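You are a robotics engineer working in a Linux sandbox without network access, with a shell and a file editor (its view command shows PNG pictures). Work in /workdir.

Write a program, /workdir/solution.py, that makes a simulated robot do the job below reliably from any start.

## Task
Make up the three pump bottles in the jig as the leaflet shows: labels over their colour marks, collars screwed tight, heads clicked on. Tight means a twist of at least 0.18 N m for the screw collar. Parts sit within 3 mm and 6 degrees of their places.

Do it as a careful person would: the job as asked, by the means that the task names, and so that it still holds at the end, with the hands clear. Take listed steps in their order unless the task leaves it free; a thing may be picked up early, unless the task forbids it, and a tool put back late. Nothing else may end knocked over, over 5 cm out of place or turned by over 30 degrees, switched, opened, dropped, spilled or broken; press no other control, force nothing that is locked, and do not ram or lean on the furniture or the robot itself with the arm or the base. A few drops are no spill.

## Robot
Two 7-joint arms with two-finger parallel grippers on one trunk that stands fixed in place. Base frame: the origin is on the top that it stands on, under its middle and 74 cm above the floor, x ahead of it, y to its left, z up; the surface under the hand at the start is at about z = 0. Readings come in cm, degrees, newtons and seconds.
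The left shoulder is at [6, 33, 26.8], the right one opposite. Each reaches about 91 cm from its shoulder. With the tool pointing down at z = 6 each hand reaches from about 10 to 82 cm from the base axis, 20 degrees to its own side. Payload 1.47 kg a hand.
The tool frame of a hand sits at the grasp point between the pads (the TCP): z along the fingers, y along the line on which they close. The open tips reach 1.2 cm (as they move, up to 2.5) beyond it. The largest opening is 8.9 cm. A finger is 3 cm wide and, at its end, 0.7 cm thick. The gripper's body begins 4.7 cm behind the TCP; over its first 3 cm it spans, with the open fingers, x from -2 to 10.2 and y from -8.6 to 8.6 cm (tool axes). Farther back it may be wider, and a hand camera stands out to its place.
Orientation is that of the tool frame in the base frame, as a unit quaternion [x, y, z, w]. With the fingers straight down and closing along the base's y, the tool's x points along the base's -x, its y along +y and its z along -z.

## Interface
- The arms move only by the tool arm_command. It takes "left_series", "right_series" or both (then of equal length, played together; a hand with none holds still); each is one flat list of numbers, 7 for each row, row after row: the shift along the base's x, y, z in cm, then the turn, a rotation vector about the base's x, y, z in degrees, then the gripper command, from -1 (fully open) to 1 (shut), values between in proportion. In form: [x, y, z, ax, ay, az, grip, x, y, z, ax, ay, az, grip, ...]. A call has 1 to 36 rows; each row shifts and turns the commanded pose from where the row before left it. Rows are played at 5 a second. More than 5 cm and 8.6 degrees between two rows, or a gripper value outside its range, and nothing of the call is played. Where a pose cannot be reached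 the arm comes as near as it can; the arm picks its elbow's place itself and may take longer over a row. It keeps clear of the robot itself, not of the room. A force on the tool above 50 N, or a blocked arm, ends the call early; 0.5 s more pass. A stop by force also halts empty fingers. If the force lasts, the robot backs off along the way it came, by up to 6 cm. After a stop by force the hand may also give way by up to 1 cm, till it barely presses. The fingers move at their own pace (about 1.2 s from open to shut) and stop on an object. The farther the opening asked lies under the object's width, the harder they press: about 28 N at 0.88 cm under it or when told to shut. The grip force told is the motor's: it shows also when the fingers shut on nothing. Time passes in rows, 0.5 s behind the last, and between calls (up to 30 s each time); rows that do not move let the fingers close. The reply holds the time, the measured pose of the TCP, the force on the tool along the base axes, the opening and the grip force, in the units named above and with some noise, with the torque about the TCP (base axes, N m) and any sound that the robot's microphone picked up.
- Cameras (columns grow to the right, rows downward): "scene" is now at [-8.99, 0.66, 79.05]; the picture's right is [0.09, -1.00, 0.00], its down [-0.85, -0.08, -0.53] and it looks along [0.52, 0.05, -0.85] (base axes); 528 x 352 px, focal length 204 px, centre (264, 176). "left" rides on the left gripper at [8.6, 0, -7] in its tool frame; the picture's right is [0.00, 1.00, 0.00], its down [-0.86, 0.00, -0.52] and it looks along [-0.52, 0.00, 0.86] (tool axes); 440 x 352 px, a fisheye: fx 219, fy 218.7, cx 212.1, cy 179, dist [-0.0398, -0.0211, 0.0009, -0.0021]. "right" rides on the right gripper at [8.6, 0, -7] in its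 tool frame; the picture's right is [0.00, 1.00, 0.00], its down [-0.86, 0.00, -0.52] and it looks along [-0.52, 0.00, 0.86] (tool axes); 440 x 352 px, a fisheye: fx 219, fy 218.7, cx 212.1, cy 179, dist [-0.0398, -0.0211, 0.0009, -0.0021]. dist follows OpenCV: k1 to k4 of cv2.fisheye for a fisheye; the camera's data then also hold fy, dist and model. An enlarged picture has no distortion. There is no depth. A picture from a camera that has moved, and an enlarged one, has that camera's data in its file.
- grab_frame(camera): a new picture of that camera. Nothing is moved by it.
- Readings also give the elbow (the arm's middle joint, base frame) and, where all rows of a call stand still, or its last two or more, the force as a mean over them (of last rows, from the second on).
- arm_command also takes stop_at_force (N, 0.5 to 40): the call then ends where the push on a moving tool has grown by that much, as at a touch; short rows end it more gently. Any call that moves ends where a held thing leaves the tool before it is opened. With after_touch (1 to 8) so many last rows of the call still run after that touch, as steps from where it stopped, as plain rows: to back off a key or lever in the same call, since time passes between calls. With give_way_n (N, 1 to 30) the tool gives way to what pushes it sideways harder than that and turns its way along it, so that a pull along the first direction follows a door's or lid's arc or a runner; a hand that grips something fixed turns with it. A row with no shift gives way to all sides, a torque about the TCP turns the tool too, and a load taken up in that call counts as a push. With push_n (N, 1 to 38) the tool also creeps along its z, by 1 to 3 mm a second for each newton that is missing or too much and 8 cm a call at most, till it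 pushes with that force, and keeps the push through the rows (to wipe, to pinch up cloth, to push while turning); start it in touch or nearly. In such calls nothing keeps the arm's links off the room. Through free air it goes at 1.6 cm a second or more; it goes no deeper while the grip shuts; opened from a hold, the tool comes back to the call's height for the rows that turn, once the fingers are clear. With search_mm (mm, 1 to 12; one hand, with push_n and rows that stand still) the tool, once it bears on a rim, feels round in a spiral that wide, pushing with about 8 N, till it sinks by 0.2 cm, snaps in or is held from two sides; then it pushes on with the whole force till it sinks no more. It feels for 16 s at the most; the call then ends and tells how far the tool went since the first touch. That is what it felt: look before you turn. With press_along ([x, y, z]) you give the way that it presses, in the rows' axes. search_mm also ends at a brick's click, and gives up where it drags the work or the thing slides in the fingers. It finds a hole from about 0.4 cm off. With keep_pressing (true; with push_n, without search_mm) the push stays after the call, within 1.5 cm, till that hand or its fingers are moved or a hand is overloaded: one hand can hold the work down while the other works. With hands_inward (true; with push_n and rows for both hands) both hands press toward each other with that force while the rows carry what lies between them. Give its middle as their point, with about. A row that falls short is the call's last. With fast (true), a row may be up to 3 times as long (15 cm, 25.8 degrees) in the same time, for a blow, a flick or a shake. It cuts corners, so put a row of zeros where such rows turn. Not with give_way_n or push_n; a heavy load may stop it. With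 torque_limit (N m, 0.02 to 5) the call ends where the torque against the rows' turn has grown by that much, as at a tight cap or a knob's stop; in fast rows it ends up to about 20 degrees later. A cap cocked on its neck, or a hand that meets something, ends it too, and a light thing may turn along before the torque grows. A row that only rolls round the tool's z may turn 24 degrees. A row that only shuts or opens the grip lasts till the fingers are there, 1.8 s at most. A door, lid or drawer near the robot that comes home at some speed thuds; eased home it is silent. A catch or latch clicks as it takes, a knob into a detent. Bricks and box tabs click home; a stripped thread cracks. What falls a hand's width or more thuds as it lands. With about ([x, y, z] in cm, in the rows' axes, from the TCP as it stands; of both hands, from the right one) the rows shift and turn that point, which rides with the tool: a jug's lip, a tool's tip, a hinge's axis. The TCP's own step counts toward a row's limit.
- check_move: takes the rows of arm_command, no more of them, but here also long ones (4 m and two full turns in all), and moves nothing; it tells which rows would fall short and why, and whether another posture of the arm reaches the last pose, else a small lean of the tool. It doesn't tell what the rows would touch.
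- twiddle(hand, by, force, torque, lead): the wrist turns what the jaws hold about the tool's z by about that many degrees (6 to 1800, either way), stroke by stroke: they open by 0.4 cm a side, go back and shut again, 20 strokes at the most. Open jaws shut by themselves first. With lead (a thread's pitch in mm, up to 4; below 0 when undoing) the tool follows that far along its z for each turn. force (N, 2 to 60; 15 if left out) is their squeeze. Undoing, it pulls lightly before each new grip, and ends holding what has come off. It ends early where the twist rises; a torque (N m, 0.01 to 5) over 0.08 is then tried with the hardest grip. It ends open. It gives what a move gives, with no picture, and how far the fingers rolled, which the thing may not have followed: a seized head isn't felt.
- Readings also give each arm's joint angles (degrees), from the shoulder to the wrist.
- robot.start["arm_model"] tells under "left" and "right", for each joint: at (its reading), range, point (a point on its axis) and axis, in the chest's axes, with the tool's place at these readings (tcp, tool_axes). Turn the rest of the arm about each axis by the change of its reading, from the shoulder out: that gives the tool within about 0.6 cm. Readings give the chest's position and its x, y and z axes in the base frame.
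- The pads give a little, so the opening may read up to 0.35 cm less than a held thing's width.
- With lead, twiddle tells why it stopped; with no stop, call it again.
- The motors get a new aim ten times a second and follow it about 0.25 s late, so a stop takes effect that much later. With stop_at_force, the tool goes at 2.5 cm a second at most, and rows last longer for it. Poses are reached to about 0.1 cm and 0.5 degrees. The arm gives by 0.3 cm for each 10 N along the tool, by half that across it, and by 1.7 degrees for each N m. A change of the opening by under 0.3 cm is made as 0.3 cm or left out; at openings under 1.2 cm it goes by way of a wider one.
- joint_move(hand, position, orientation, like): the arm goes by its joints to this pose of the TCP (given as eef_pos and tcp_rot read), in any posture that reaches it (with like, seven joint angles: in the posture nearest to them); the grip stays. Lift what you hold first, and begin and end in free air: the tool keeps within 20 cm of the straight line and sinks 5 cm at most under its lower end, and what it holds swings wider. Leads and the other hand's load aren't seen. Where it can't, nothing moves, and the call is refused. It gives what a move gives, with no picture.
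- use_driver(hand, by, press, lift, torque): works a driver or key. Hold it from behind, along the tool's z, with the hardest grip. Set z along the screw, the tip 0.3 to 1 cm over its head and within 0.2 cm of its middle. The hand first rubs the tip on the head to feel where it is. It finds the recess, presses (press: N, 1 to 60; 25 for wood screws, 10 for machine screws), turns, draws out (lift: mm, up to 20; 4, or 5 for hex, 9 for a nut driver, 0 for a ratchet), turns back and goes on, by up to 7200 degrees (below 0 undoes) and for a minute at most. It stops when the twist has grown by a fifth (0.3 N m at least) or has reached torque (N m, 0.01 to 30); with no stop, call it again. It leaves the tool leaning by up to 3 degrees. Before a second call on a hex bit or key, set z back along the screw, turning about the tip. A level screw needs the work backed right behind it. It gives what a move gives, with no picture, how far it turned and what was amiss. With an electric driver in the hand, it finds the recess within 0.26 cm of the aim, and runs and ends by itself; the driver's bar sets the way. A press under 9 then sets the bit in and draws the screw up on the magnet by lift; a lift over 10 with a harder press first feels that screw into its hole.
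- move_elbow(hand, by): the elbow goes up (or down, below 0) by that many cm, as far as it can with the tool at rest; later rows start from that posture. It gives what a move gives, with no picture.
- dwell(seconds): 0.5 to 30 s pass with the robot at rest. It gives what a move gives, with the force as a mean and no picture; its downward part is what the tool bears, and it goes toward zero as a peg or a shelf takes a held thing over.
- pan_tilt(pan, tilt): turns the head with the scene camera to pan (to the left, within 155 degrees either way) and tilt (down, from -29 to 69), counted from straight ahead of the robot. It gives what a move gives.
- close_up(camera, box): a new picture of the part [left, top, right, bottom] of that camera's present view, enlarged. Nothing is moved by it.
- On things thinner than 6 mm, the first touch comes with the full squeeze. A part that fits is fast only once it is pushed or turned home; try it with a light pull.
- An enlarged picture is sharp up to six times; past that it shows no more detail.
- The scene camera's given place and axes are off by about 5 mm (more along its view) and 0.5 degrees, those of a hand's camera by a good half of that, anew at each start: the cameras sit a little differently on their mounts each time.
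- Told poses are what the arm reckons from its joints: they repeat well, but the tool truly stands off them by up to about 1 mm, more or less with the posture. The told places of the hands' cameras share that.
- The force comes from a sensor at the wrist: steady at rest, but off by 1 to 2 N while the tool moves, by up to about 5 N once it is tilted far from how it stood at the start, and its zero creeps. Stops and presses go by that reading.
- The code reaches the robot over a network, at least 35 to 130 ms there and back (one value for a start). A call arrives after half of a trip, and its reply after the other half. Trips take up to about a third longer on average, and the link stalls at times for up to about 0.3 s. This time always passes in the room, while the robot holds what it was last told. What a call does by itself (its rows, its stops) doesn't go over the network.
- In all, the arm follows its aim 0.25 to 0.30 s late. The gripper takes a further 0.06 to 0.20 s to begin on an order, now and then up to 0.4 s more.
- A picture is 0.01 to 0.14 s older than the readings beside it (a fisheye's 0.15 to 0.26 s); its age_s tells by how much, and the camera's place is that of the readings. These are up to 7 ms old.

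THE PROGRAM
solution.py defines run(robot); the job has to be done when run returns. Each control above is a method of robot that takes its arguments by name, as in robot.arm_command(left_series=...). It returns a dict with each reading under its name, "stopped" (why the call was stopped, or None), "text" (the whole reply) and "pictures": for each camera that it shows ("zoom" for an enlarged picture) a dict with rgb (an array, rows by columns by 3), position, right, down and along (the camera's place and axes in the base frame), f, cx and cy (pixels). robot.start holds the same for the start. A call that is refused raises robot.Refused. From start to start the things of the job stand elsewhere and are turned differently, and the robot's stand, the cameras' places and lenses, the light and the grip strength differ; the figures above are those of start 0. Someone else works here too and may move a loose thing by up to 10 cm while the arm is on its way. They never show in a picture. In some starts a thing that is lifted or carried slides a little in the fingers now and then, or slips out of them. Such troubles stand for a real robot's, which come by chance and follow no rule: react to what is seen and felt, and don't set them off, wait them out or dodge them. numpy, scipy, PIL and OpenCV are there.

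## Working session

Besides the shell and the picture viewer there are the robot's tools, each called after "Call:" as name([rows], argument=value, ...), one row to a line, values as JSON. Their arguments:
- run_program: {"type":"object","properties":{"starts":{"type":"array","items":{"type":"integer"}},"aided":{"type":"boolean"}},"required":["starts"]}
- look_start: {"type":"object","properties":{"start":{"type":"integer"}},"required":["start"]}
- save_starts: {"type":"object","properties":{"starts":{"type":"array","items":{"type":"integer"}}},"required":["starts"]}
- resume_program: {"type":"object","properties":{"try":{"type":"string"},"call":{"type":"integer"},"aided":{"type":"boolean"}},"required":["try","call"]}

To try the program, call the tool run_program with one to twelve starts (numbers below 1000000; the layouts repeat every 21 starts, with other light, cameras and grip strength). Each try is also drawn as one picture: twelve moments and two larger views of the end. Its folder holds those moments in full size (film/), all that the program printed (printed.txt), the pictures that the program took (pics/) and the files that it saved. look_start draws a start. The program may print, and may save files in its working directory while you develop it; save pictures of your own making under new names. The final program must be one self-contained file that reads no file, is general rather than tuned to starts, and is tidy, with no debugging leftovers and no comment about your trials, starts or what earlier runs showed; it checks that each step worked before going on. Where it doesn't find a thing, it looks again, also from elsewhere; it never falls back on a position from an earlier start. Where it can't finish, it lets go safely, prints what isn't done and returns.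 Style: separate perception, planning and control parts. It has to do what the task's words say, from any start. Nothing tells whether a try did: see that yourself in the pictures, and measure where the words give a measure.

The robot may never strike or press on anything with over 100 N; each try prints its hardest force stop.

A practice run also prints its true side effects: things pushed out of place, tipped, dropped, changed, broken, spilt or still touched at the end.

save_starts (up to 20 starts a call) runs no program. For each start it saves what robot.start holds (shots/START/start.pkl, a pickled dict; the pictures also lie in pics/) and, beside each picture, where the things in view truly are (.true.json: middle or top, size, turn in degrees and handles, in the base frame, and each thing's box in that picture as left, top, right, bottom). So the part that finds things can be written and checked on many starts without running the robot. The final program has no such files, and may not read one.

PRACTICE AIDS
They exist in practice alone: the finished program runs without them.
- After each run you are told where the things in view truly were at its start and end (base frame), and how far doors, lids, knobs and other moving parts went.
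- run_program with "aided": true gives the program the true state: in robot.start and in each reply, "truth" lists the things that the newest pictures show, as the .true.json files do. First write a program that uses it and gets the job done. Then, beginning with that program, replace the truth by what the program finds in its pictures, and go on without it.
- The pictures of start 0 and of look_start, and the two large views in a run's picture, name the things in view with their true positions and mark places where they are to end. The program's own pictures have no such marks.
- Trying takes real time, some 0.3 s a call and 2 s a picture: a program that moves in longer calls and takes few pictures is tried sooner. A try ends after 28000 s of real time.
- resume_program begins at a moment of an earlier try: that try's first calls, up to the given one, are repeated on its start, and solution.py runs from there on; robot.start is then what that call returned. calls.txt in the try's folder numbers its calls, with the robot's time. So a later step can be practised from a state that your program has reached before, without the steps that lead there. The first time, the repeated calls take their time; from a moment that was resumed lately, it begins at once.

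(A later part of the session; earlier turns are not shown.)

```bash
cd /workdir && cp -r src src_029b && cat src/b_world.py
```

```text
# ---------------------------------------------------------------------------------------------
# What the things of the job are like. Lengths are in cm.
# ---------------------------------------------------------------------------------------------

class Piece:
    """A convex body of level rings (z, radius[, straight half length in x, and in y])."""

    def __init__(self, *rings, at=(0.0, 0.0)):
        rings = np.array([(*r, 0, 0)[:4] for r in rings], float)
        around = (np.arange(32) + 0.5) * np.pi / 16
        circle = np.column_stack([np.cos(around), np.sin(around)])
        outline = at + rings[:, 1, None, None] * circle + rings[:, None, 2:] * np.sign(circle)
        heights = np.broadcast_to(rings[:, 0, None, None], (len(rings), 32, 1))
        self.points = np.unique(np.concatenate([outline, heights], axis=2).reshape(-1, 3), axis=0)
        widest = rings[np.argmax(rings[:, 1:] @ (2, 1, 1))]
        self.corner = widest[1]
        self.half = np.append(widest[2:] + widest[1], np.ptp(rings[:, 0]) / 2)
        self.centre = np.append(at, rings[:, 0].min() + self.half[2])

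    def spheres(self):
        """Spheres that roughly cover the piece."""
        longest = np.argmax(self.half)
        radius = np.linalg.norm(np.delete(self.half, longest)) * 0.9
        along = np.eye(3)[longest] * max(self.half[longest] - radius / 2, 0)
        return beads(self.centre - along, self.centre + along, radius, 1.2)


def block(xs, ys, zs):
    half = (np.ptp(xs) / 2, np.ptp(ys) / 2)
    return Piece((zs[0], 0, *half), (zs[1], 0, *half), at=(np.mean(xs), np.mean(ys)))


def beads(a, b, radius, spacing=0.8):
    """Spheres (x, y, z, radius) in a row from a to b."""
    count = math.ceil(math.dist(a, b) / (radius * spacing)) + 1
    return np.column_stack([np.linspace(a, b, count), np.full(count, radius)])


class Thing:
    """Pieces at a pose in the base frame."""

    def __init__(self, name, pieces, T):
        self.name, self.pieces, self.T = name, pieces, T

    def points(self, T=None):
        return apply(self.T if T is None else T, np.vstack([p.points for p in self.pieces]))


BOARD_TOP, JIG_TOP, POCKET_FLOOR, RACK_TOP = 0.9, 5.3, 2.3, 10.3
POCKET_HALF = 2.3
POCKET_PLACES = (8.5, 0.0, -8.5)
RACK_HOLES = ((7.0, 21.0), (7.0, 27.0), (7.0, 33.0))
RACK_SHELVES = ((7.0, 24.0), (7.0, 30.0))
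COLOURS = ("pink", "green", "blue")

# The work place in the bench frame, whose origin lies on the table under the middle of the jig.
BOARD_SPAN = ((-17.0, 13.0), (-37.0, 37.0))
JIG_SPAN = ((-4.5, 4.5), (-13.5, 13.5))
RACK_SPAN = ((5.0, 9.0), (18.0, 36.0))
TABLE_SPANS = (((-44.5, 35.5), (-44.0, 60.5)), ((-44.5, -9.5), (-61.5, -44.0)))
FIXTURES = {
    "table": [block(*span, (-9, 0)) for span in TABLE_SPANS],
    "board": [block(*BOARD_SPAN, (-1, BOARD_TOP))],
    "pegs": [Piece((0, 0.25), (1.7, 0.25), at=(-10.0, y)) for y in (-20.2, -26.7, -33.2)],
    "jig": [block(*JIG_SPAN, (BOARD_TOP, JIG_TOP))],
    "rack": [block(*RACK_SPAN, (BOARD_TOP, RACK_TOP))],
    "walls": [block((-9, 60), (-90, -45.5), (-80, 200)), block((-120, 0), (-90, -62), (-80, 200)),
              block((37, 60), (-90, 150), (-80, 200)), block((12, 40), (-50, 150), (61, 90)),
              block((23, 40), (-50, 150), (49, 62))],
}
LEAFLET_FOOT, LEAFLET_LEAN, LEAFLET_HALF, LEAFLET_LENGTH = 15.5, 27.0, 21.0, 29.7
LEAFLET = [block((0, 14), (-LEAFLET_HALF - 1, LEAFLET_HALF + 1), (0, LEAFLET_LENGTH))]
PART_CEILING = 12.0


class Grip:
    """Two sides of a part that lie `width` apart over some heights, at these turns about the z axis of `frame`."""

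    def __init__(self, width, heights, rolls=range(0, 360, 15), cost=0.0, frame=np.eye(4)):
        self.width, self.heights, self.rolls, self.cost, self.frame = width, heights, rolls, cost, frame


class Shape:
    """What a camera sees of a thing: the outline of some pieces, and the edges of flat faces and holes.

    Each of the `rims` is a ring, the way it faces along z, and whether it is brighter inside.
    """

    def __init__(self, pieces, rims):
        self.outlined, self.rims = pieces, rims
        self.points = np.vstack([p.points for p in pieces])
        self.bottom, self.top = self.points[:, 2].min(), self.points[:, 2].max()
        self.middle = np.array([0.0, 0.0, (self.bottom + self.top) / 2])
        self.size = np.linalg.norm(self.points - self.middle, axis=1).max()


class Kind(Shape):
    """A kind of part. Its frame has z up as it is mounted and x toward its label or spout.

    `showing` are the pieces that stay in sight when it is mounted. `rests` are the ways in which it
    lies on level ground and `leans` some in which it lies on an edge, each with the turn about the
    vertical after which it looks the same. Its shape repeats after a turn by `symmetry` about its
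    axis (0 for a round part). `seat` is the height of its frame when it is mounted, and it perches
    `perch` above that till it is made fast. Above the perch, it can safely be let go below `caught`,
    clears what it goes onto at `entry`, and is lined up with that at `hover`. `pushes` are the
    rising forces with which it is lowered onto the perch. `flanks` are some heights and radii along
    the straight sides of a long part.
    """

    def __init__(self, name, pieces, rims, rests, symmetry, grips, seat, caught, entry, hover,
                 perch=0.0, pushes=(3, 8), leans=(), showing=None, flanks=()):
        super().__init__(pieces, rims)
        self.name, self.pieces, self.sunk = name, pieces, Shape(showing or pieces, rims)
        self.rests, self.leans, self.symmetry, self.grips = rests, list(leans), symmetry, grips
        self.seat, self.perch, self.caught, self.entry, self.hover = seat, perch, caught, entry, hover
        self.pushes, self.width, self.flanks, self.long = pushes, grips[0].width, np.array(flanks), bool(flanks)
        self.spheres = np.vstack([piece.spheres() for piece in pieces])

    def levelled(self, R):
        """The resting orientation nearest to R."""
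        ups = []
        for rest, _ in self.rests:
            spin = bearing(R[2]) - bearing(rest[2])
            ups.append(turn(UP, round(spin / self.symmetry) * self.symmetry if self.symmetry else spin) @ rest[2])
        return align(R @ max(ups, key=lambda up: up @ R[2]), UP) @ R

    def laid(self, R, place):
        """The pose in which it is turned by R and has its middle over a place on the ground."""
        T = pose(R, place - R @ self.middle)
        return shifted(T, (place[2] - apply(T, self.points)[:, 2].min()) * UP)


def tipped(degrees, roll=0):
    return turn((1, 0, 0), degrees) @ turn(UP, roll)


def bottle_pieces(foot):
    rings = (*foot, (8.3, 1.45), (8.85, 1.25), (9.15, 0.75))
    return [Piece(*[(z, 0.75, half, half) for z, half in rings]), Piece((9.15, 1.22), (10.5, 1.22), (10.75, 1.15))]


INSERT_TOP = [Piece((0, 1.15), (0.2, 1.15)), Piece((0.2, 0.68), (2.3, 0.68), (2.4, 0.55)),
              Piece((2.4, 0.35), (3.5, 0.35), (3.6, 0.27))]
BOTTLE = Kind("bottle", bottle_pieces([(0, 1.3), (0.15, 1.45)]), showing=bottle_pieces([(2.9, 1.45)]),
              rims=[(Piece((10.75, 0.85)), 1, -1)],
              rests=[(tipped(0), 90), (tipped(90), 360), (tipped(90, 45), 360)], symmetry=90,
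              grips=[Grip(4.4, (0.5, 8.3), range(0, 360, 90)), Grip(5.6, (0.5, 8.3), range(45, 360, 90), cost=4.0),
                     Grip(2.4, (9.25, 10.7), cost=4.0)],
              flanks=[(z, 2.45) for z in np.linspace(0.5, 8, 8)] + [(9.6, 1.22), (10.4, 1.22)],
              seat=POCKET_FLOOR, caught=1.5, entry=3.0, hover=6.0)
INSERT = Kind("insert", INSERT_TOP + [Piece((-3.3, 0.2), (-2.5, 0.75), (0, 0.75)), Piece((-8.8, 0.2), (-3.3, 0.2))],
              showing=INSERT_TOP, rims=[(Piece((3.6, 0.27)), 1, 1)], rests=[(tipped(84), 360)], symmetry=0,
              grips=[Grip(1.36, (0.2, 2.3)), Grip(0.7, (2.4, 3.5), cost=2.0), Grip(1.5, (-2.5, 0), cost=0.5),
                     Grip(0.4, (-8.8, -3.3), cost=3.0)],
              flanks=[(z, radius) for radius, heights in ((0.2, (-8.3, -7.2, -6.1, -5, -3.9)), (0.75, (-2.2, -1.4, -0.6)),
                                                          (0.68, (0.6, 1.3, 2)), (0.35, (2.7, 3.3))) for z in heights],
              seat=13.1, caught=2.0, entry=8.8, hover=11.0)
COLLAR = Kind("collar", [Piece((0, 1.55), (0.05, 1.6), (1.75, 1.6), (1.8, 1.55))],
              rims=[(Piece((1.8, 0.73)), 1, -1), (Piece((0, 1.35)), -1, -1)],
              rests=[(tipped(0), 0), (tipped(180), 0), (tipped(90), 360)], leans=[(tipped(25), 360), (tipped(155), 360)],
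              symmetry=0, grips=[Grip(3.12, (0.05, 1.75))], seat=11.8, perch=0.7, caught=0.4, entry=4.2, hover=7.0)
FLIPPED_COLLAR = pose(tipped(180), COLLAR.top * UP)
HEAD = Kind("head",
            [Piece((1.25, 1.18), (1.5, 1.29), (2.25, 1.29), (2.5, 1.17)), Piece((0, 0.77), (0.07, 0.84), (1.25, 0.84)),
             Piece(*[(z, 0.02, 1.13, half) for z, half in ((1.7, 0.23), (1.85, 0.38), (2.2, 0.38), (2.35, 0.23))],
                   at=(2.15, 0))],
            rims=[], rests=[(tipped(0), 360), (tipped(180), 360), (tipped(90, -16), 360), (tipped(-90, 16), 360)],
            symmetry=360, grips=[Grip(2.6, (1.4, 2.3), (0, 15, 165, 180, 195, 345)), Grip(1.66, (0.05, 1.2), cost=0.3),
                                 Grip(2.5, (-0.8, 0.8), (0, 180), 2.0, pose(tipped(90), (0, 0, 1.25)))],
            seat=15.5, perch=0.45, caught=0.38, entry=0.75, hover=4.5, pushes=(3, 8, 14, 20))
STACK = (BOTTLE, INSERT, COLLAR, HEAD)


class Part(Thing):
    """A part of the kit. It is `propped` while it sits in a hole or on another part, `lodged` while it lies anyhow.

    `pocket` is where it has been mounted, `fast` whether the work on it is done there, and
    `checked` whether it has been seen to sit right.
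    """

    def __init__(self, kind, T, colour=None, propped=False, pocket=None):
        super().__init__(f"{colour} {kind.name}" if colour else kind.name, kind.pieces, T)
        self.kind, self.colour, self.propped = kind, colour, propped
        self.pocket, self.fast, self.checked, self.lodged = pocket, False, False, False

    @property
    def tilt(self):
        return angle(self.T[:3, 2], UP)

    @property
    def shape(self):
        return self.kind.sunk if self.propped else self.kind

    @property
    def middle(self):
        return apply(self.T, self.shape.middle)


class World:
    """What is known of the bench and the parts on it. `doubt` is how far off the bench may be."""

    UNSEEN = [block((-22, 35), (-60, 60), (0, PART_CEILING))]

    def __init__(self, bench, leaflet):
        self.bench, self.leaflet, self.doubt = bench, leaflet, 2.0
        self.parts, self.marks = [], None
        self.surveyed, self.last_seen = False, None

    def fixtures(self):
        things = [Thing(name, pieces, self.bench) for name, pieces in FIXTURES.items()]
        return things + [Thing("post", pieces, T) for pieces, T in POST] + [Thing("leaflet", LEAFLET, self.leaflet)]

    def unseen(self):
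        """The room in which a loose part may stand unnoticed."""
        return Thing("unseen", self.UNSEEN, self.bench)

    def obstacles(self):
        return self.fixtures() + self.parts + ([] if self.surveyed else [self.unseen()])

    def loose(self, kind):
        return [part for part in self.parts if part.kind is kind and part.pocket is None]

    def mounted(self, kind, pocket):
        return next((part for part in self.parts if part.kind is kind and part.pocket == pocket), None)

    def under(self, kind, pocket):
        """The part onto which one of this kind goes; None for a bottle or where it is not there yet."""
        return None if kind is BOTTLE else self.mounted(STACK[STACK.index(kind) - 1], pocket)

    def covered(self, part):
        """Whether the next part has been mounted on a mounted one."""
        return any(other.pocket == part.pocket and self.under(other.kind, other.pocket) is part for other in self.parts)

    def vacant(self, kind):
        """The pockets that are ready for a part of this kind."""
        return [pocket for pocket in range(len(POCKET_PLACES))
                if not self.mounted(kind, pocket) and (kind is BOTTLE or self.under(kind, pocket))]

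    def suits(self, part, pocket):
        return part.colour in (None, self.marks[pocket])

    def missing(self):
        """Stand-ins for the parts whose places are not known."""
        names = collections.Counter(part.name for part in self.parts)
        kit = [Part(kind, pose(), colour if kind is BOTTLE else None) for kind in STACK for colour in COLOURS]
        return [part for k, part in enumerate(kit) if sum(p.name == part.name for p in kit[:k + 1]) > names[part.name]]

    def unsettle(self, place):
        """Notes that the parts round a place may have moved: the loose ones have to be found anew."""
        near = [part for part in self.parts if math.dist(part.middle[:2], place[:2]) < 14]
        for part in near:
            part.checked = False
        self.parts = [part for part in self.parts if part not in near or part.pocket is not None]
        self.surveyed, self.last_seen = False, place

    def seat(self, kind, pocket):
        """The pose of a mounted part, with its label or spout to the front."""
        T = self.bench @ pose(turn(UP, 180), (0, POCKET_PLACES[pocket], kind.seat))
        if self.under(kind, pocket):
            T[:2, 3] = self.under(kind, pocket).middle[:2]
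        return T

    def line_up(self, part):
        """Sets a part that sits right, and those under it, upright on one axis."""
        axis = part.middle[:2]
        for other in self.parts:
            if other.pocket == part.pocket and STACK.index(other.kind) <= STACK.index(part.kind):
                other.T = pose(align(other.T[:3, 2], UP) @ other.T[:3, :3], (*axis, other.T[2, 3]))

    def grounded(self, points):
        """The points of the table, board, jig or rack that lie under points of the base frame."""
        local = apply(inverse(self.bench), points)
        local[..., 2] = np.select([within(local, span) for span in (JIG_SPAN, RACK_SPAN, BOARD_SPAN)],
                                  [JIG_TOP, RACK_TOP, BOARD_TOP], 0.0)
        return apply(self.bench, local)

    def on_table(self, points, margin=0.0):
        local = apply(inverse(self.bench), points)
        return np.any([within(local, span, margin) for span in TABLE_SPANS], axis=0)


def within(points, span, margin=0.0):
    return np.all([(points[..., i] > low + margin) & (points[..., i] < high - margin)
                   for i, (low, high) in enumerate(span)], axis=0)


# ---------------------------------------------------------------------------------------------
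# What the robot is like.
# ---------------------------------------------------------------------------------------------

WIDEST = 8.9
POST = [([Piece((0, 5.0), (1.5, 5.0)), block((-3, 3), (-3, 3), (0, 12))], pose()),
        ([block((-3, 3), (-3, 3), (0, 70))], pose(turn((0, 1, 0), -12), (0, 0, 8)))]

# Capsules round the left arm with all joints at zero, from its foot: link, two ends, radius.
LINKS = [(0, (0, 0, 2), (0, 0, 14), 6.0), (1, (0, 0, 16), (0, 0, 27), 5.4),
         (2, (0, -7.5, 26.8), (0, -7.5, 42), 5.0), (2, (0, -7.5, 42), (0, 0, 42), 5.0),
         (3, (0, 0, 44), (1, -1, 53), 4.8), (3, (5.25, -2, 56.1), (5.25, 6.5, 56.1), 5.0),
         (4, (5.25, 6.5, 56.1), (-2.5, 6.5, 65.5), 4.9), (4, (-2.5, 6.5, 65.5), (-2.5, 0, 65.5), 4.7),
         (4, (-2.5, 0, 65.5), (-2.5, 0, 76), 4.4), (5, (-2.5, 1, 77), (-2.5, 7, 84), 3.8),
         (5, (-2.5, 7, 84), (-2.5, 6.5, 90.4), 4.0), (6, (-2.5, 4, 90.4), (-2.5, 0, 90.4), 4.2),
         (6, (-2.5, 0, 90.4), (-10.6, 0, 89.9), 4.3), (6, (-10.1, 0, 90.4), (-10.1, 0, 99), 4.1)]
LENS = np.array([8.6, 0.0, -7.0])
CAMERA_MOUNT = pose(axes((-0.517, 0, 0.856), (0, 1, 0)), LENS)


def finger_reach(width):
    """How far the finger tips reach beyond the tool's centre point at an opening."""
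    return math.sqrt(5.5 ** 2 - (width / 2 - 0.9) ** 2) - 2.99


def hand_spheres(width):
    """Spheres round the gripper and its camera, in the tool frame."""
    y, tip = width / 2, finger_reach(width)
    finger = [beads((-1.15, y + 0.4, z), (1.15, y + 0.4, z), 0.4, 2) for z in tip - 0.4 - 0.85 * np.arange(5)]
    finger += [np.array([(x, y + 0.35, tip - 0.15, 0.15) for x in (-1.35, 1.35)]),
               beads((0, y + 0.7, tip - 1.8), (0, y + 0.9, tip - 4.2), 0.7, 1.5)]
    for x in (-0.5, 0.5):
        finger += [beads((x, y + 1.2, tip - 5.2), (x, y + 3.0, tip - 7.8), 1.15, 1.4),
                   beads((x, y + 0.6, tip - 5.3), (x, 2.0, -6.0), 0.9, 2.0)]
    finger += [beads((0, y + 3.0, tip - 7.8), (0, 4.5, -9.0), 1.2, 1.4)]
    finger = np.vstack(finger)
    body = [beads((0, -3.2, z), (0, 3.2, z), r) for z, r in ((-6.7, 2.1), (-8.5, 2.9))]
    body += [beads((x, -4.2, -5.35), (x, 4.2, -5.35), 0.8, 1.4) for x in (-1.4, 1.4)]
    body += [beads((0, -1.8, z), (0, 1.8, z), 3.8) for z in (-11.0, -14.0)]
    body += [np.array([(0, 0, -17.5, 4.2), (0, 5.3, -18, 1.6), (-4.2, 0, -10, 2.5), (9.2, 0, -8.3, 2.1)]),
             beads((4, 0, -12.3), (8, 0, -9.3), 1.0, 1.5)]
    return np.vstack([finger, finger * (1, -1, 1, 1)] + body)
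```

```bash
cd /workdir && cat src/c_view.py src/d_colour.py src/e_fit.py
```

```text
# ---------------------------------------------------------------------------------------------
# Perception: pictures, and the poses of the things in them.
# ---------------------------------------------------------------------------------------------

class Camera:
    """What has been learnt of a camera: the error of its told pose and its colour cast."""

    def __init__(self, name):
        self.name = name
        self.correction = np.eye(4)
        self.white = None


class View:
    """A picture, with the spheres that the robot filled when it was taken."""

    def __init__(self, camera, picture, told, robot_spheres):
        self.camera, self.told, self.robot_spheres = camera, told, robot_spheres
        self.rgb = np.asarray(picture["rgb"], np.uint8)
        self.size = np.array(self.rgb.shape[1::-1])
        self.focal = np.array([picture["f"], picture.get("fy", picture["f"])])
        self.centre = np.array([picture["cx"], picture["cy"]]) - 0.5
        self.distortion = picture["dist"] if picture.get("model") == "fisheye" else None
        self.maps = {}

    @property
    def T(self):
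        return self.told @ self.camera.correction

    @property
    def eye(self):
        return self.T[:3, 3]

    def local(self, points, T=None):
        T = self.T if T is None else T
        return (np.asarray(points, float) - T[:3, 3]) @ T[:3, :3]

    def pixels(self, local):
        if self.distortion is None:
            return self.centre + self.focal * local[..., :2] / np.maximum(local[..., 2:], 1e-2)
        radius = np.linalg.norm(local[..., :2], axis=-1, keepdims=True) + 1e-9
        slant = np.arctan2(radius, local[..., 2:])
        bent = slant * np.polyval([*self.distortion[::-1], 1], np.minimum(slant, 1.3) ** 2)
        return self.centre + self.focal * local[..., :2] * bent / radius

    def project(self, points):
        return self.pixels(self.local(points))

    def scale(self, point):
        """Pixels to a cm at a point."""
        local = self.local(point)
        return self.focal[0] / max(local[2] if self.distortion is None else np.linalg.norm(local), 1.0)

    def sample(self, image, pixels):
        rows = np.asarray(pixels, np.float32).reshape(len(pixels), -1, 2)
        values = cv2.remap(image, rows, None, cv2.INTER_LINEAR, borderMode=cv2.BORDER_REPLICATE)
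        return values.reshape(np.shape(pixels)[:-1] + image.shape[2:])

    def inside(self, pixels):
        """Which pixels lie in the picture and, for a fisheye, in its lit circle."""
        good = np.all((pixels > 1) & (pixels < self.size - 2), axis=-1)
        if self.distortion is not None:
            good &= np.linalg.norm((pixels - self.centre) / self.focal, axis=-1) < 0.93
        return good

    def paint(self, mask, points):
        """Fills the picture of a convex body."""
        local = self.local(points)
        local = local[local[:, 2] > 0.1 * np.linalg.norm(local, axis=1)]
        if len(local) >= 3:
            rim = local[cv2.convexHull((local[:, :2] / local[:, 2:]).astype(np.float32), returnPoints=False)[:, 0]]
            rim = np.linspace(rim, np.roll(rim, -1, axis=0), 6, endpoint=False, axis=1).reshape(-1, 3)
            cv2.fillPoly(mask, [np.rint(self.pixels(rim) * 8).astype(np.int32)], 1, shift=3)

    def robot_mask(self):
        if "robot" not in self.maps:
            mask = np.zeros(self.rgb.shape[:2], np.uint8)
            around = np.arange(12) * np.pi / 6
            for *centre, radius in self.robot_spheres:
                out = np.array(centre) - self.eye
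                if out @ self.T[:3, 2] > 0 and np.linalg.norm(out) > radius + 1:
                    R = axes(out, self.T[:3, 0] + 0.01)
                    self.paint(mask, centre + 1.1 * radius * (np.outer(np.cos(around), R[:, 0])
                                                             + np.outer(np.sin(around), R[:, 1])))
            self.maps["robot"] = cv2.dilate(mask, np.ones((5, 5), np.uint8))
        return self.maps["robot"]

    def cover(self, things=()):
        """A mask of the pixels that the robot or one of the things takes up."""
        mask = self.robot_mask().copy()
        for thing in things:
            for piece in thing.pieces:
                self.paint(mask, apply(thing.T, piece.points))
        return mask

    def read(self, image, points, cover):
        """The image's values at points of the room, and which of the points are in plain view."""
        local = self.local(points)
        pixels = self.pixels(local)
        seen = self.inside(pixels) & (local[..., 2] > 1) & (self.sample(cover, pixels) == 0)
        return self.sample(image, pixels), seen


def grid(xs, ys, z, step):
    """Points of a level grid, with x along the first axis."""
    X, Y = np.meshgrid(np.arange(xs[0], xs[1] + 1e-6, step), np.arange(ys[0], ys[1] + 1e-6, step), indexing="ij")
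    return np.stack([X, Y, np.full_like(X, z)], axis=-1)


def find_bench(view):
    """The rough bench frame, from the blue board with the pale jig on it, and how well they match."""
    rgb = view.rgb.astype(np.float32) + 4
    blue, cover, step = np.log(rgb[..., 2] / rgb[..., 0]), view.cover(), 0.5
    near = grid((-22, 18), (-42, 42), 0, step)
    on_jig = within(near, JIG_SPAN)
    by_jig = within(near, ((-6, 9), (-16, 16)))
    board = np.where(within(near, BOARD_SPAN), 1.0 * ~by_jig, -1.0)
    jig = np.where(on_jig, -1.0, 1.0 * within(near, ((-4.5, 7.5), (-17, 17))))
    best = (-1.0, None)
    for yaw in range(-12, 13, 2):
        frame = pose(turn(UP, yaw))
        places = apply(frame, grid((-5, 80), (-80, 70), 0, step))
        score = 0
        for template, height in ((board, BOARD_TOP), (jig, JIG_TOP)):
            values, seen = view.read(blue, places + height * UP, cover)
            low, high = np.percentile(values[seen], (30, 93))
            signed = np.clip((values - (low + high) / 2) / (high - low) * 4, -1, 1) * seen
            score = score + cv2.matchTemplate(signed.astype(np.float32), template.astype(np.float32), cv2.TM_CCORR)
        score /= np.abs(board).sum() + np.abs(jig).sum()
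        i, j = np.unravel_index(np.argmax(score), score.shape)
        if score[i, j] > best[0]:
            best = (score[i, j], shifted(frame, places[i, j] - apply(frame, near[0, 0])))
    return best[1], best[0]


def find_leaflet(view, bench):
    """The pose of the leaning leaflet: the band of white paper and black print behind the board."""
    rgb = view.rgb.astype(np.float32) + 4
    grey = np.log(rgb.mean(axis=2))
    print_ = np.minimum(cv2.morphologyEx(grey, cv2.MORPH_BLACKHAT, np.ones((5, 5), np.uint8)), 0.3)
    plane = bench @ pose(turn((0, 1, 0), LEAFLET_LEAN), (LEAFLET_FOOT, 0, 0))
    sheet = grid((4, LEAFLET_LENGTH - 2), (-45, 45), 0, 0.5)[..., ::-1]
    cover = view.cover([Thing("rack", FIXTURES["rack"], shifted(bench, 3 * UP))])
    score = 0
    for image in (grey + print_, print_, np.log(rgb[..., 2] / rgb[..., 0])):
        values, seen = view.read(image, apply(plane, sheet), cover)
        score = score + ((values - values[seen].mean()) / values[seen].std() * seen).sum(axis=0)
    offset = sheet[0, np.argmax(np.convolve(score, np.ones(int(4 * LEAFLET_HALF) + 1), "same")), 1]
    return plane @ pose(None, (0, offset, 0))


def cached(make):
    """Lets a view remember the image that `make` derives from it."""
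    def lookup(view):
        if make not in view.maps:
            view.maps[make] = np.ascontiguousarray(make(view), np.float32)
        return view.maps[make]
    return lookup


@cached
def smoothed(view):
    return cv2.GaussianBlur(view.rgb.astype(np.float32), (0, 0), 0.7 if view.distortion is not None else 1.0)


@cached
def brightness(view):
    return 2 * np.log(smoothed(view).mean(axis=2) + 6)


def balance(camera, views, bench):
    """Takes the lit parts of the jig's top as the camera's white."""
    spots = np.concatenate([grid((x, x), (-13, 13), JIG_TOP, 0.5) for x in (-3.4, 3.4)])
    colours = np.concatenate([values[seen] for values, seen in
                              (view.read(smoothed(view), apply(bench, spots), view.cover()) for view in views)])
    light = colours.sum(axis=1)
    camera.white = np.median(colours[light >= np.median(light)], axis=0)


def ramp(values, low, high):
    return np.clip((values - low) / (high - low), 0, 1)


@cached
def tones(view):
    """Log ratios of red and of blue to green, and log lightness, all against white."""
    rgb = (smoothed(view) + 3) / (view.camera.white + 3)
    return [np.log(rgb[..., 0] / rgb[..., 1]), np.log(rgb[..., 2] / rgb[..., 1]), np.log(rgb.mean(axis=2))]


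@cached
def pinkness(view):
    red, blue, _ = tones(view)
    return ramp(red + 0.5 * blue, 0.18, 0.5)


@cached
def greenness(view):
    red, blue, _ = tones(view)
    return ramp(-red - blue, 0.25, 0.65) * ramp(-red, 0.05, 0.25)


@cached
def blueness(view):
    red, blue, _ = tones(view)
    return ramp(blue - red, 0.4, 0.75) * ramp(blue, 0.1, 0.25)


@cached
def yellowness(view):
    red, blue, _ = tones(view)
    return ramp(-red - blue, 0.1, 0.28) * ramp(red, -0.05, 0.05)


@cached
def blackness(view):
    """Black plastic is dark, or a plain grey where a lamp glints on it."""
    red, blue, light = tones(view)
    red, blue = (cv2.GaussianBlur(tone, (0, 0), 1.0) for tone in (red, blue))
    plain = ramp(np.hypot(red + 0.03, 0.5 * (blue - 0.08)), 0.09, 0.04)
    unsaturated = ramp(np.hypot(red + 0.03, blue - 0.08), 0.4, 0.25)
    return np.minimum(0.8 * ramp(-light, 0.8, 1.6) + 0.45 * plain, 1) * unsaturated


@cached
def whiteness(view):
    """White plastic is light, less tinted than what lies round it, and in a wide view a narrow bright streak."""
    red, blue, light = tones(view)
    tint = np.hypot(red, blue - 0.01)
    window = min(int(view.focal[0] / 16), 75) * 2 + 1
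    around = np.clip(cv2.medianBlur(np.uint8(np.minimum(tint * 500, 255)), window) / 500, 0.1, 0.2)
    white = ramp(tint / around, 0.8, 0.2) * ramp(light, -1.4, -0.8) * (0.75 + 0.25 * ramp(light, -0.6, 0.3))
    if view.distortion is None:
        return white
    streaks = cv2.morphologyEx(np.log(smoothed(view)[..., 2] + 6), cv2.MORPH_TOPHAT, np.ones((19, 19), np.uint8))
    return white * ramp(streaks, 0.06, 0.22)


@cached
def paleness(view):
    """White plastic also where it lies in the tinted shade of other things."""
    red, blue, light = tones(view)
    return ramp(np.hypot(red, blue - 0.01), 0.24, 0.12) * ramp(light, -1.6, -1.0)


@cached
def pale_contrast(view):
    """Images of which one steps down from white plastic to anything else, be it white too."""
    light = tones(view)[2]
    return np.dstack([whiteness(view), *(paleness(view) * ramp(sign * light, *span) * 3
                                         for sign, span in ((1, (-1.5, 0.5)), (-1, (-0.5, 1.5))))])


@cached
def dark_contrast(view):
    """Images of which one steps down from black plastic to anything else, be it a deep shadow."""
    size = int(view.focal[0] / 100) * 2 + 1
    dark = cv2.erode(cv2.medianBlur(np.uint8(blackness(view) * 255), size), np.ones((size, size), np.uint8))
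    shade = cv2.GaussianBlur(ramp(np.float32(dark / 255), 0.4, 0.7), (0, 0), size / 2) * ramp(-tones(view)[2], 1.0, 3.5)
    return np.dstack([blackness(view), 3 * shade, -3 * shade])


@cached
def edge_field(view):
    """A vector for each pixel on an edge: up to 1 long, and at twice the angle of the edge's normal."""
    logs = np.log(smoothed(view) + 6)
    right, down = (cv2.Sobel(logs, cv2.CV_32F, *way, scale=1 / 8) for way in ((1, 0), (0, 1)))
    field = ((right + 1j * down) ** 2).mean(axis=2)
    power = np.abs(field)
    field *= ramp(power / (cv2.dilate(power, np.ones((3, 3), np.uint8)) + 1e-9), 0.5, 0.9) / (power + 0.015 ** 2)
    return np.dstack([field.real, field.imag])


@cached
def oddness(view):
    """How much a spot differs from its surroundings, which neither a plain edge nor a broad glare does."""
    ratio = np.log((smoothed(view) + 6) / (cv2.medianBlur(view.rgb, 23) + 6.0))
    light = ratio.mean(axis=2, keepdims=True)
    return ramp(np.linalg.norm(ratio - 0.85 * light, axis=2), 0.035, 0.1)


EVIDENCE = {"pink bottle": pinkness, "green bottle": greenness, "blue bottle": blueness,
            "collar": yellowness, "head": blackness, "insert": whiteness}


def outline_evidence(part):
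    """What makes the image that steps down across a part's outline."""
    if part.kind is INSERT and part.lodged:
        return pale_contrast
    return dark_contrast if part.kind is HEAD and not part.propped else EVIDENCE[part.name]


class Edges:
    """Points of a model that ought to lie on edges in one view, and the edges found near them."""

    def __init__(self, view, model, T, evidence, cover, reach):
        self.view = view
        self.scale = view.scale(apply(T, model.middle))
        spacing = max(model.size / 14, 1.5 / self.scale)
        groups = [(self._trace(model.outlined, T, spacing), evidence(view), 1)] if model.outlined else []
        for rim, facing, polarity in model.rims:
            if facing * T[:3, 2] @ unit(view.eye - apply(T, rim.centre)) > 0.3:
                groups.append((self._trace([rim], T, spacing), brightness(view), polarity))
        found = [self._search(*trace, image, sign, cover, max(reach * self.scale, 2.5)) for trace, image, sign in groups]
        empty = (np.zeros((0, 3)), np.zeros((0, 2)), np.zeros((0, 2)), np.zeros(0), np.zeros(0))
        self.points, self.normals, self.targets, self.strength, self.support = map(np.concatenate, zip(empty, *found))

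    def _trace(self, pieces, T, spacing):
        """Evenly spaced points on the joint silhouette of some pieces, their pixels and outward normals."""
        view, hulls, traces = self.view, [], []
        depth = max(view.local(apply(T, pieces[0].centre))[2], 1.0)
        for piece in pieces:
            flat = self._flat(T, piece.points)
            order = cv2.convexHull(flat.astype(np.float32), returnPoints=False)[:, 0]
            order = np.append(order, order[0])
            run = np.append(0, np.cumsum(np.linalg.norm(np.diff(flat[order], axis=0), axis=1)))
            at = np.linspace(0, run[-1], max(8, int(run[-1] * depth / spacing)), endpoint=False)
            edge = np.minimum(np.searchsorted(run, at, "right"), len(run) - 1) - 1
            a, b = piece.points[order[edge]], piece.points[order[edge + 1]]
            share = (at - run[edge]) / np.maximum(run[edge + 1] - run[edge], 1e-12)
            traces.append((a + share[:, None] * (b - a), unit(b - a)))
            hulls.append(flat[order])
        points, ways = [], []
        for k, (P, way) in enumerate(traces):
            flat, keep = self._flat(T, P), np.ones(len(P), bool)
            for hull in hulls[:k] + hulls[k + 1:]:
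                outward = unit(np.diff(hull, axis=0))[:, ::-1] * (1, -1)
                keep &= (flat @ outward.T - (hull[:-1] * outward).sum(axis=1)).max(axis=1) > 0.06 / depth
            points.append(P[keep])
            ways.append(way[keep])
        points, ways = np.vstack(points), np.vstack(ways)
        pixels = view.project(apply(T, points))
        return points, pixels, unit(view.project(apply(T, points + 0.02 * ways)) - pixels)[:, ::-1] * (1, -1)

    def _flat(self, T, points):
        local = self.view.local(apply(T, points))
        return local[:, :2] / np.maximum(local[:, 2:], 0.5)

    def _search(self, points, pixels, normals, image, polarity, cover, reach):
        """Along each normal, where the image steps down the most."""
        view, count, window = self.view, 10, 4
        offsets = np.arange(-count - window, count + window + 1) * reach / count
        lines = pixels[:, None] + offsets[:, None] * normals[:, None]
        if len(points):
            open_ = view.inside(lines) & (view.sample(cover, lines) == 0)
            keep = open_[:, count - 2:-count + 2].all(axis=1)
            points, pixels, normals, lines, open_ = points[keep], pixels[keep], normals[keep], lines[keep], open_[keep]
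        if not len(points):
            return points, normals, pixels, np.zeros(0), np.zeros(0)
        kernel = np.sign(np.arange(-window, window + 1.0))[None] / window

        def steps(values):
            return -cv2.filter2D(values, -1, kernel)[:, window:-window]

        step = np.clip(np.atleast_3d(polarity * steps(view.sample(image, lines))).max(axis=2), 0, 1) * open_[:, window:-window]
        change = np.linalg.norm(steps(view.sample(smoothed(view), lines)), axis=2)
        merit = np.sqrt(step) * change / (change.max(axis=1, keepdims=True) + 4)
        best = np.argmax((merit * (1 - 0.35 * np.linspace(-1, 1, 2 * count + 1) ** 2))[:, 1:-1], axis=1) + 1
        rows = np.arange(len(best))
        before, here, after = (merit[rows, best + k] for k in (-1, 0, 1))
        shift = np.clip((after - before) / np.maximum(4 * here - 2 * (before + after), 1e-6), -1, 1)
        targets = pixels + ((best + shift - count) * reach / count)[:, None] * normals
        return points, normals, targets, np.minimum(here * 1.5, 1), np.minimum(merit[:, count] * 1.5, 1)

    def misses(self, T, eye=None):
        """How far, in cm, each point lies outside its edge."""
        pixels = self.view.pixels(self.view.local(apply(T, self.points), eye))
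        return ((pixels - self.targets) * self.normals).sum(axis=1) / self.scale


class Fit:
    """The pose of a model that best matches the edges in some views.

    `spread` says how far the pose may leave the guess: cm along and degrees about the axes of
    `frame`, turning about `pivot`. The mounting errors of `cameras` are found along with it.
    `score`, up to 1, tells how much more of the outline lies on an edge than would by luck.
    """

    MOUNT_SPREAD = (0.3, 0.3, 0.4, 0.4, 0.4, 0.4)

    def __init__(self, model, guess, views, evidence, spread, reaches, covers=None, frame=np.eye(3), pivot=None, cameras=()):
        self.guess, self.frame, self.cameras = guess, frame, list(cameras)
        self.pivot = apply(guess, model.middle) if pivot is None else pivot
        covers = covers or [view.robot_mask() for view in views]
        self.spread = np.concatenate([spread] + [self.MOUNT_SPREAD] * len(cameras)).astype(float)
        self.spread.reshape(-1, 6)[:, 3:] *= np.pi / 180
        x = np.zeros(len(self.spread))
        for k, camera in enumerate(self.cameras, 1):
            x[6 * k:6 * k + 6] = *camera.correction[:3, 3], *rot_log(camera.correction[:3, :3])
        for reach in reaches:
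            self.edges = [Edges(view, model, self._pose(x), evidence, cover, reach) for view, cover in zip(views, covers)]
            self.edges = [e for e in self.edges if len(e.points) >= 6]
            if self.edges:
                x = self._improve(x, reach)
            for k, camera in enumerate(self.cameras, 1):
                camera.correction = self._mount(x, k)
        self.T = self._pose(x)
        luck = 0.25 if evidence is pale_contrast else 0.0
        self.scores = {e.view: (np.mean(e.strength / (1 + (e.misses(self.T) / self._noise(e, 0.06)) ** 2)) - luck) / (1 - luck)
                       for e in self.edges}
        self.count = sum(len(e.points) for e in self.edges)
        weights = [len(e.points) * e.scale for e in self.edges]
        self.score = float(np.average(list(self.scores.values()), weights=weights)) if self.edges else 0.0

    def _pose(self, x):
        R = rot_exp(self.frame @ x[3:6])
        return pose(R, self.pivot + self.frame @ x[:3] - R @ self.pivot) @ self.guess

    @staticmethod
    def _mount(x, k):
        return pose(rot_exp(x[6 * k + 3:6 * k + 6]), x[6 * k:6 * k + 3])

    @staticmethod
    def _noise(edges, floor):
        return math.hypot(floor, 0.9 / edges.scale)

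    def _misses(self, x):
        T = self._pose(x)
        mounts = {camera: self._mount(x, k) for k, camera in enumerate(self.cameras, 1)}
        return np.concatenate([e.misses(T, e.view.told @ mounts.get(e.view.camera, e.view.camera.correction))
                               for e in self.edges])

    def _improve(self, x, reach):
        misses = self._misses(x)
        J = np.column_stack([(self._misses(x + 1e-4 * d) - misses) / 1e-4 for d in np.eye(len(x))])
        noise = np.concatenate([np.full(len(e.points), self._noise(e, 0.03)) for e in self.edges])
        trust = np.concatenate([e.strength ** 2 * 24 / max(len(e.points), 24) for e in self.edges]) / noise ** 2
        step = np.zeros(len(x))
        for width in (1.0, 0.5, 0.25, 0.25):
            weights = trust / (1 + ((misses + J @ step) / np.maximum(noise, width * reach)) ** 2) ** 2
            step = -np.linalg.solve(J.T @ (weights[:, None] * J) + np.diag(self.spread ** -2),
                                    J.T @ (weights * misses) + x / self.spread ** 2)
        return x + step


class JigTop:
    """The model of the jig's top face, in the bench frame."""

    middle = np.array([0.0, 0.0, JIG_TOP])
    size = 5.0
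    outlined = []
    rims = [(Piece((JIG_TOP, 0, 4.5, 13.5)), 1, 1)] + [
        (Piece((JIG_TOP, 0, POCKET_HALF, POCKET_HALF), at=(0.0, y)), 1, -1) for y in POCKET_PLACES]


def centre_jig(view, bench):
    """The bench frame moved to where a view shows the jig's bright top with its three pockets."""
    step, near = 0.2, grid((-6, 6), (-15, 15), JIG_TOP, 0.2)
    pockets = np.any([within(near - (0, y, 0), [(-POCKET_HALF, POCKET_HALF)] * 2) for y in POCKET_PLACES], axis=0)
    template = np.where(pockets, -1.0, np.where(within(near, JIG_SPAN), 1.0, -0.5))
    places, best = grid((-10, 10), (-19, 19), JIG_TOP, step), (-1.0, bench)
    for yaw in range(-4, 5):
        frame = bench @ pose(turn(UP, yaw))
        values, seen = view.read(brightness(view), apply(frame, places), view.cover())
        values[~seen] = np.median(values)
        score = cv2.matchTemplate(values, template.astype(np.float32), cv2.TM_CCOEFF_NORMED)
        i, j = np.unravel_index(np.argmax(score), score.shape)
        if score[i, j] > best[0]:
            best = (score[i, j], frame @ pose(None, places[i, j] - near[0, 0]))
    return best[1]
```

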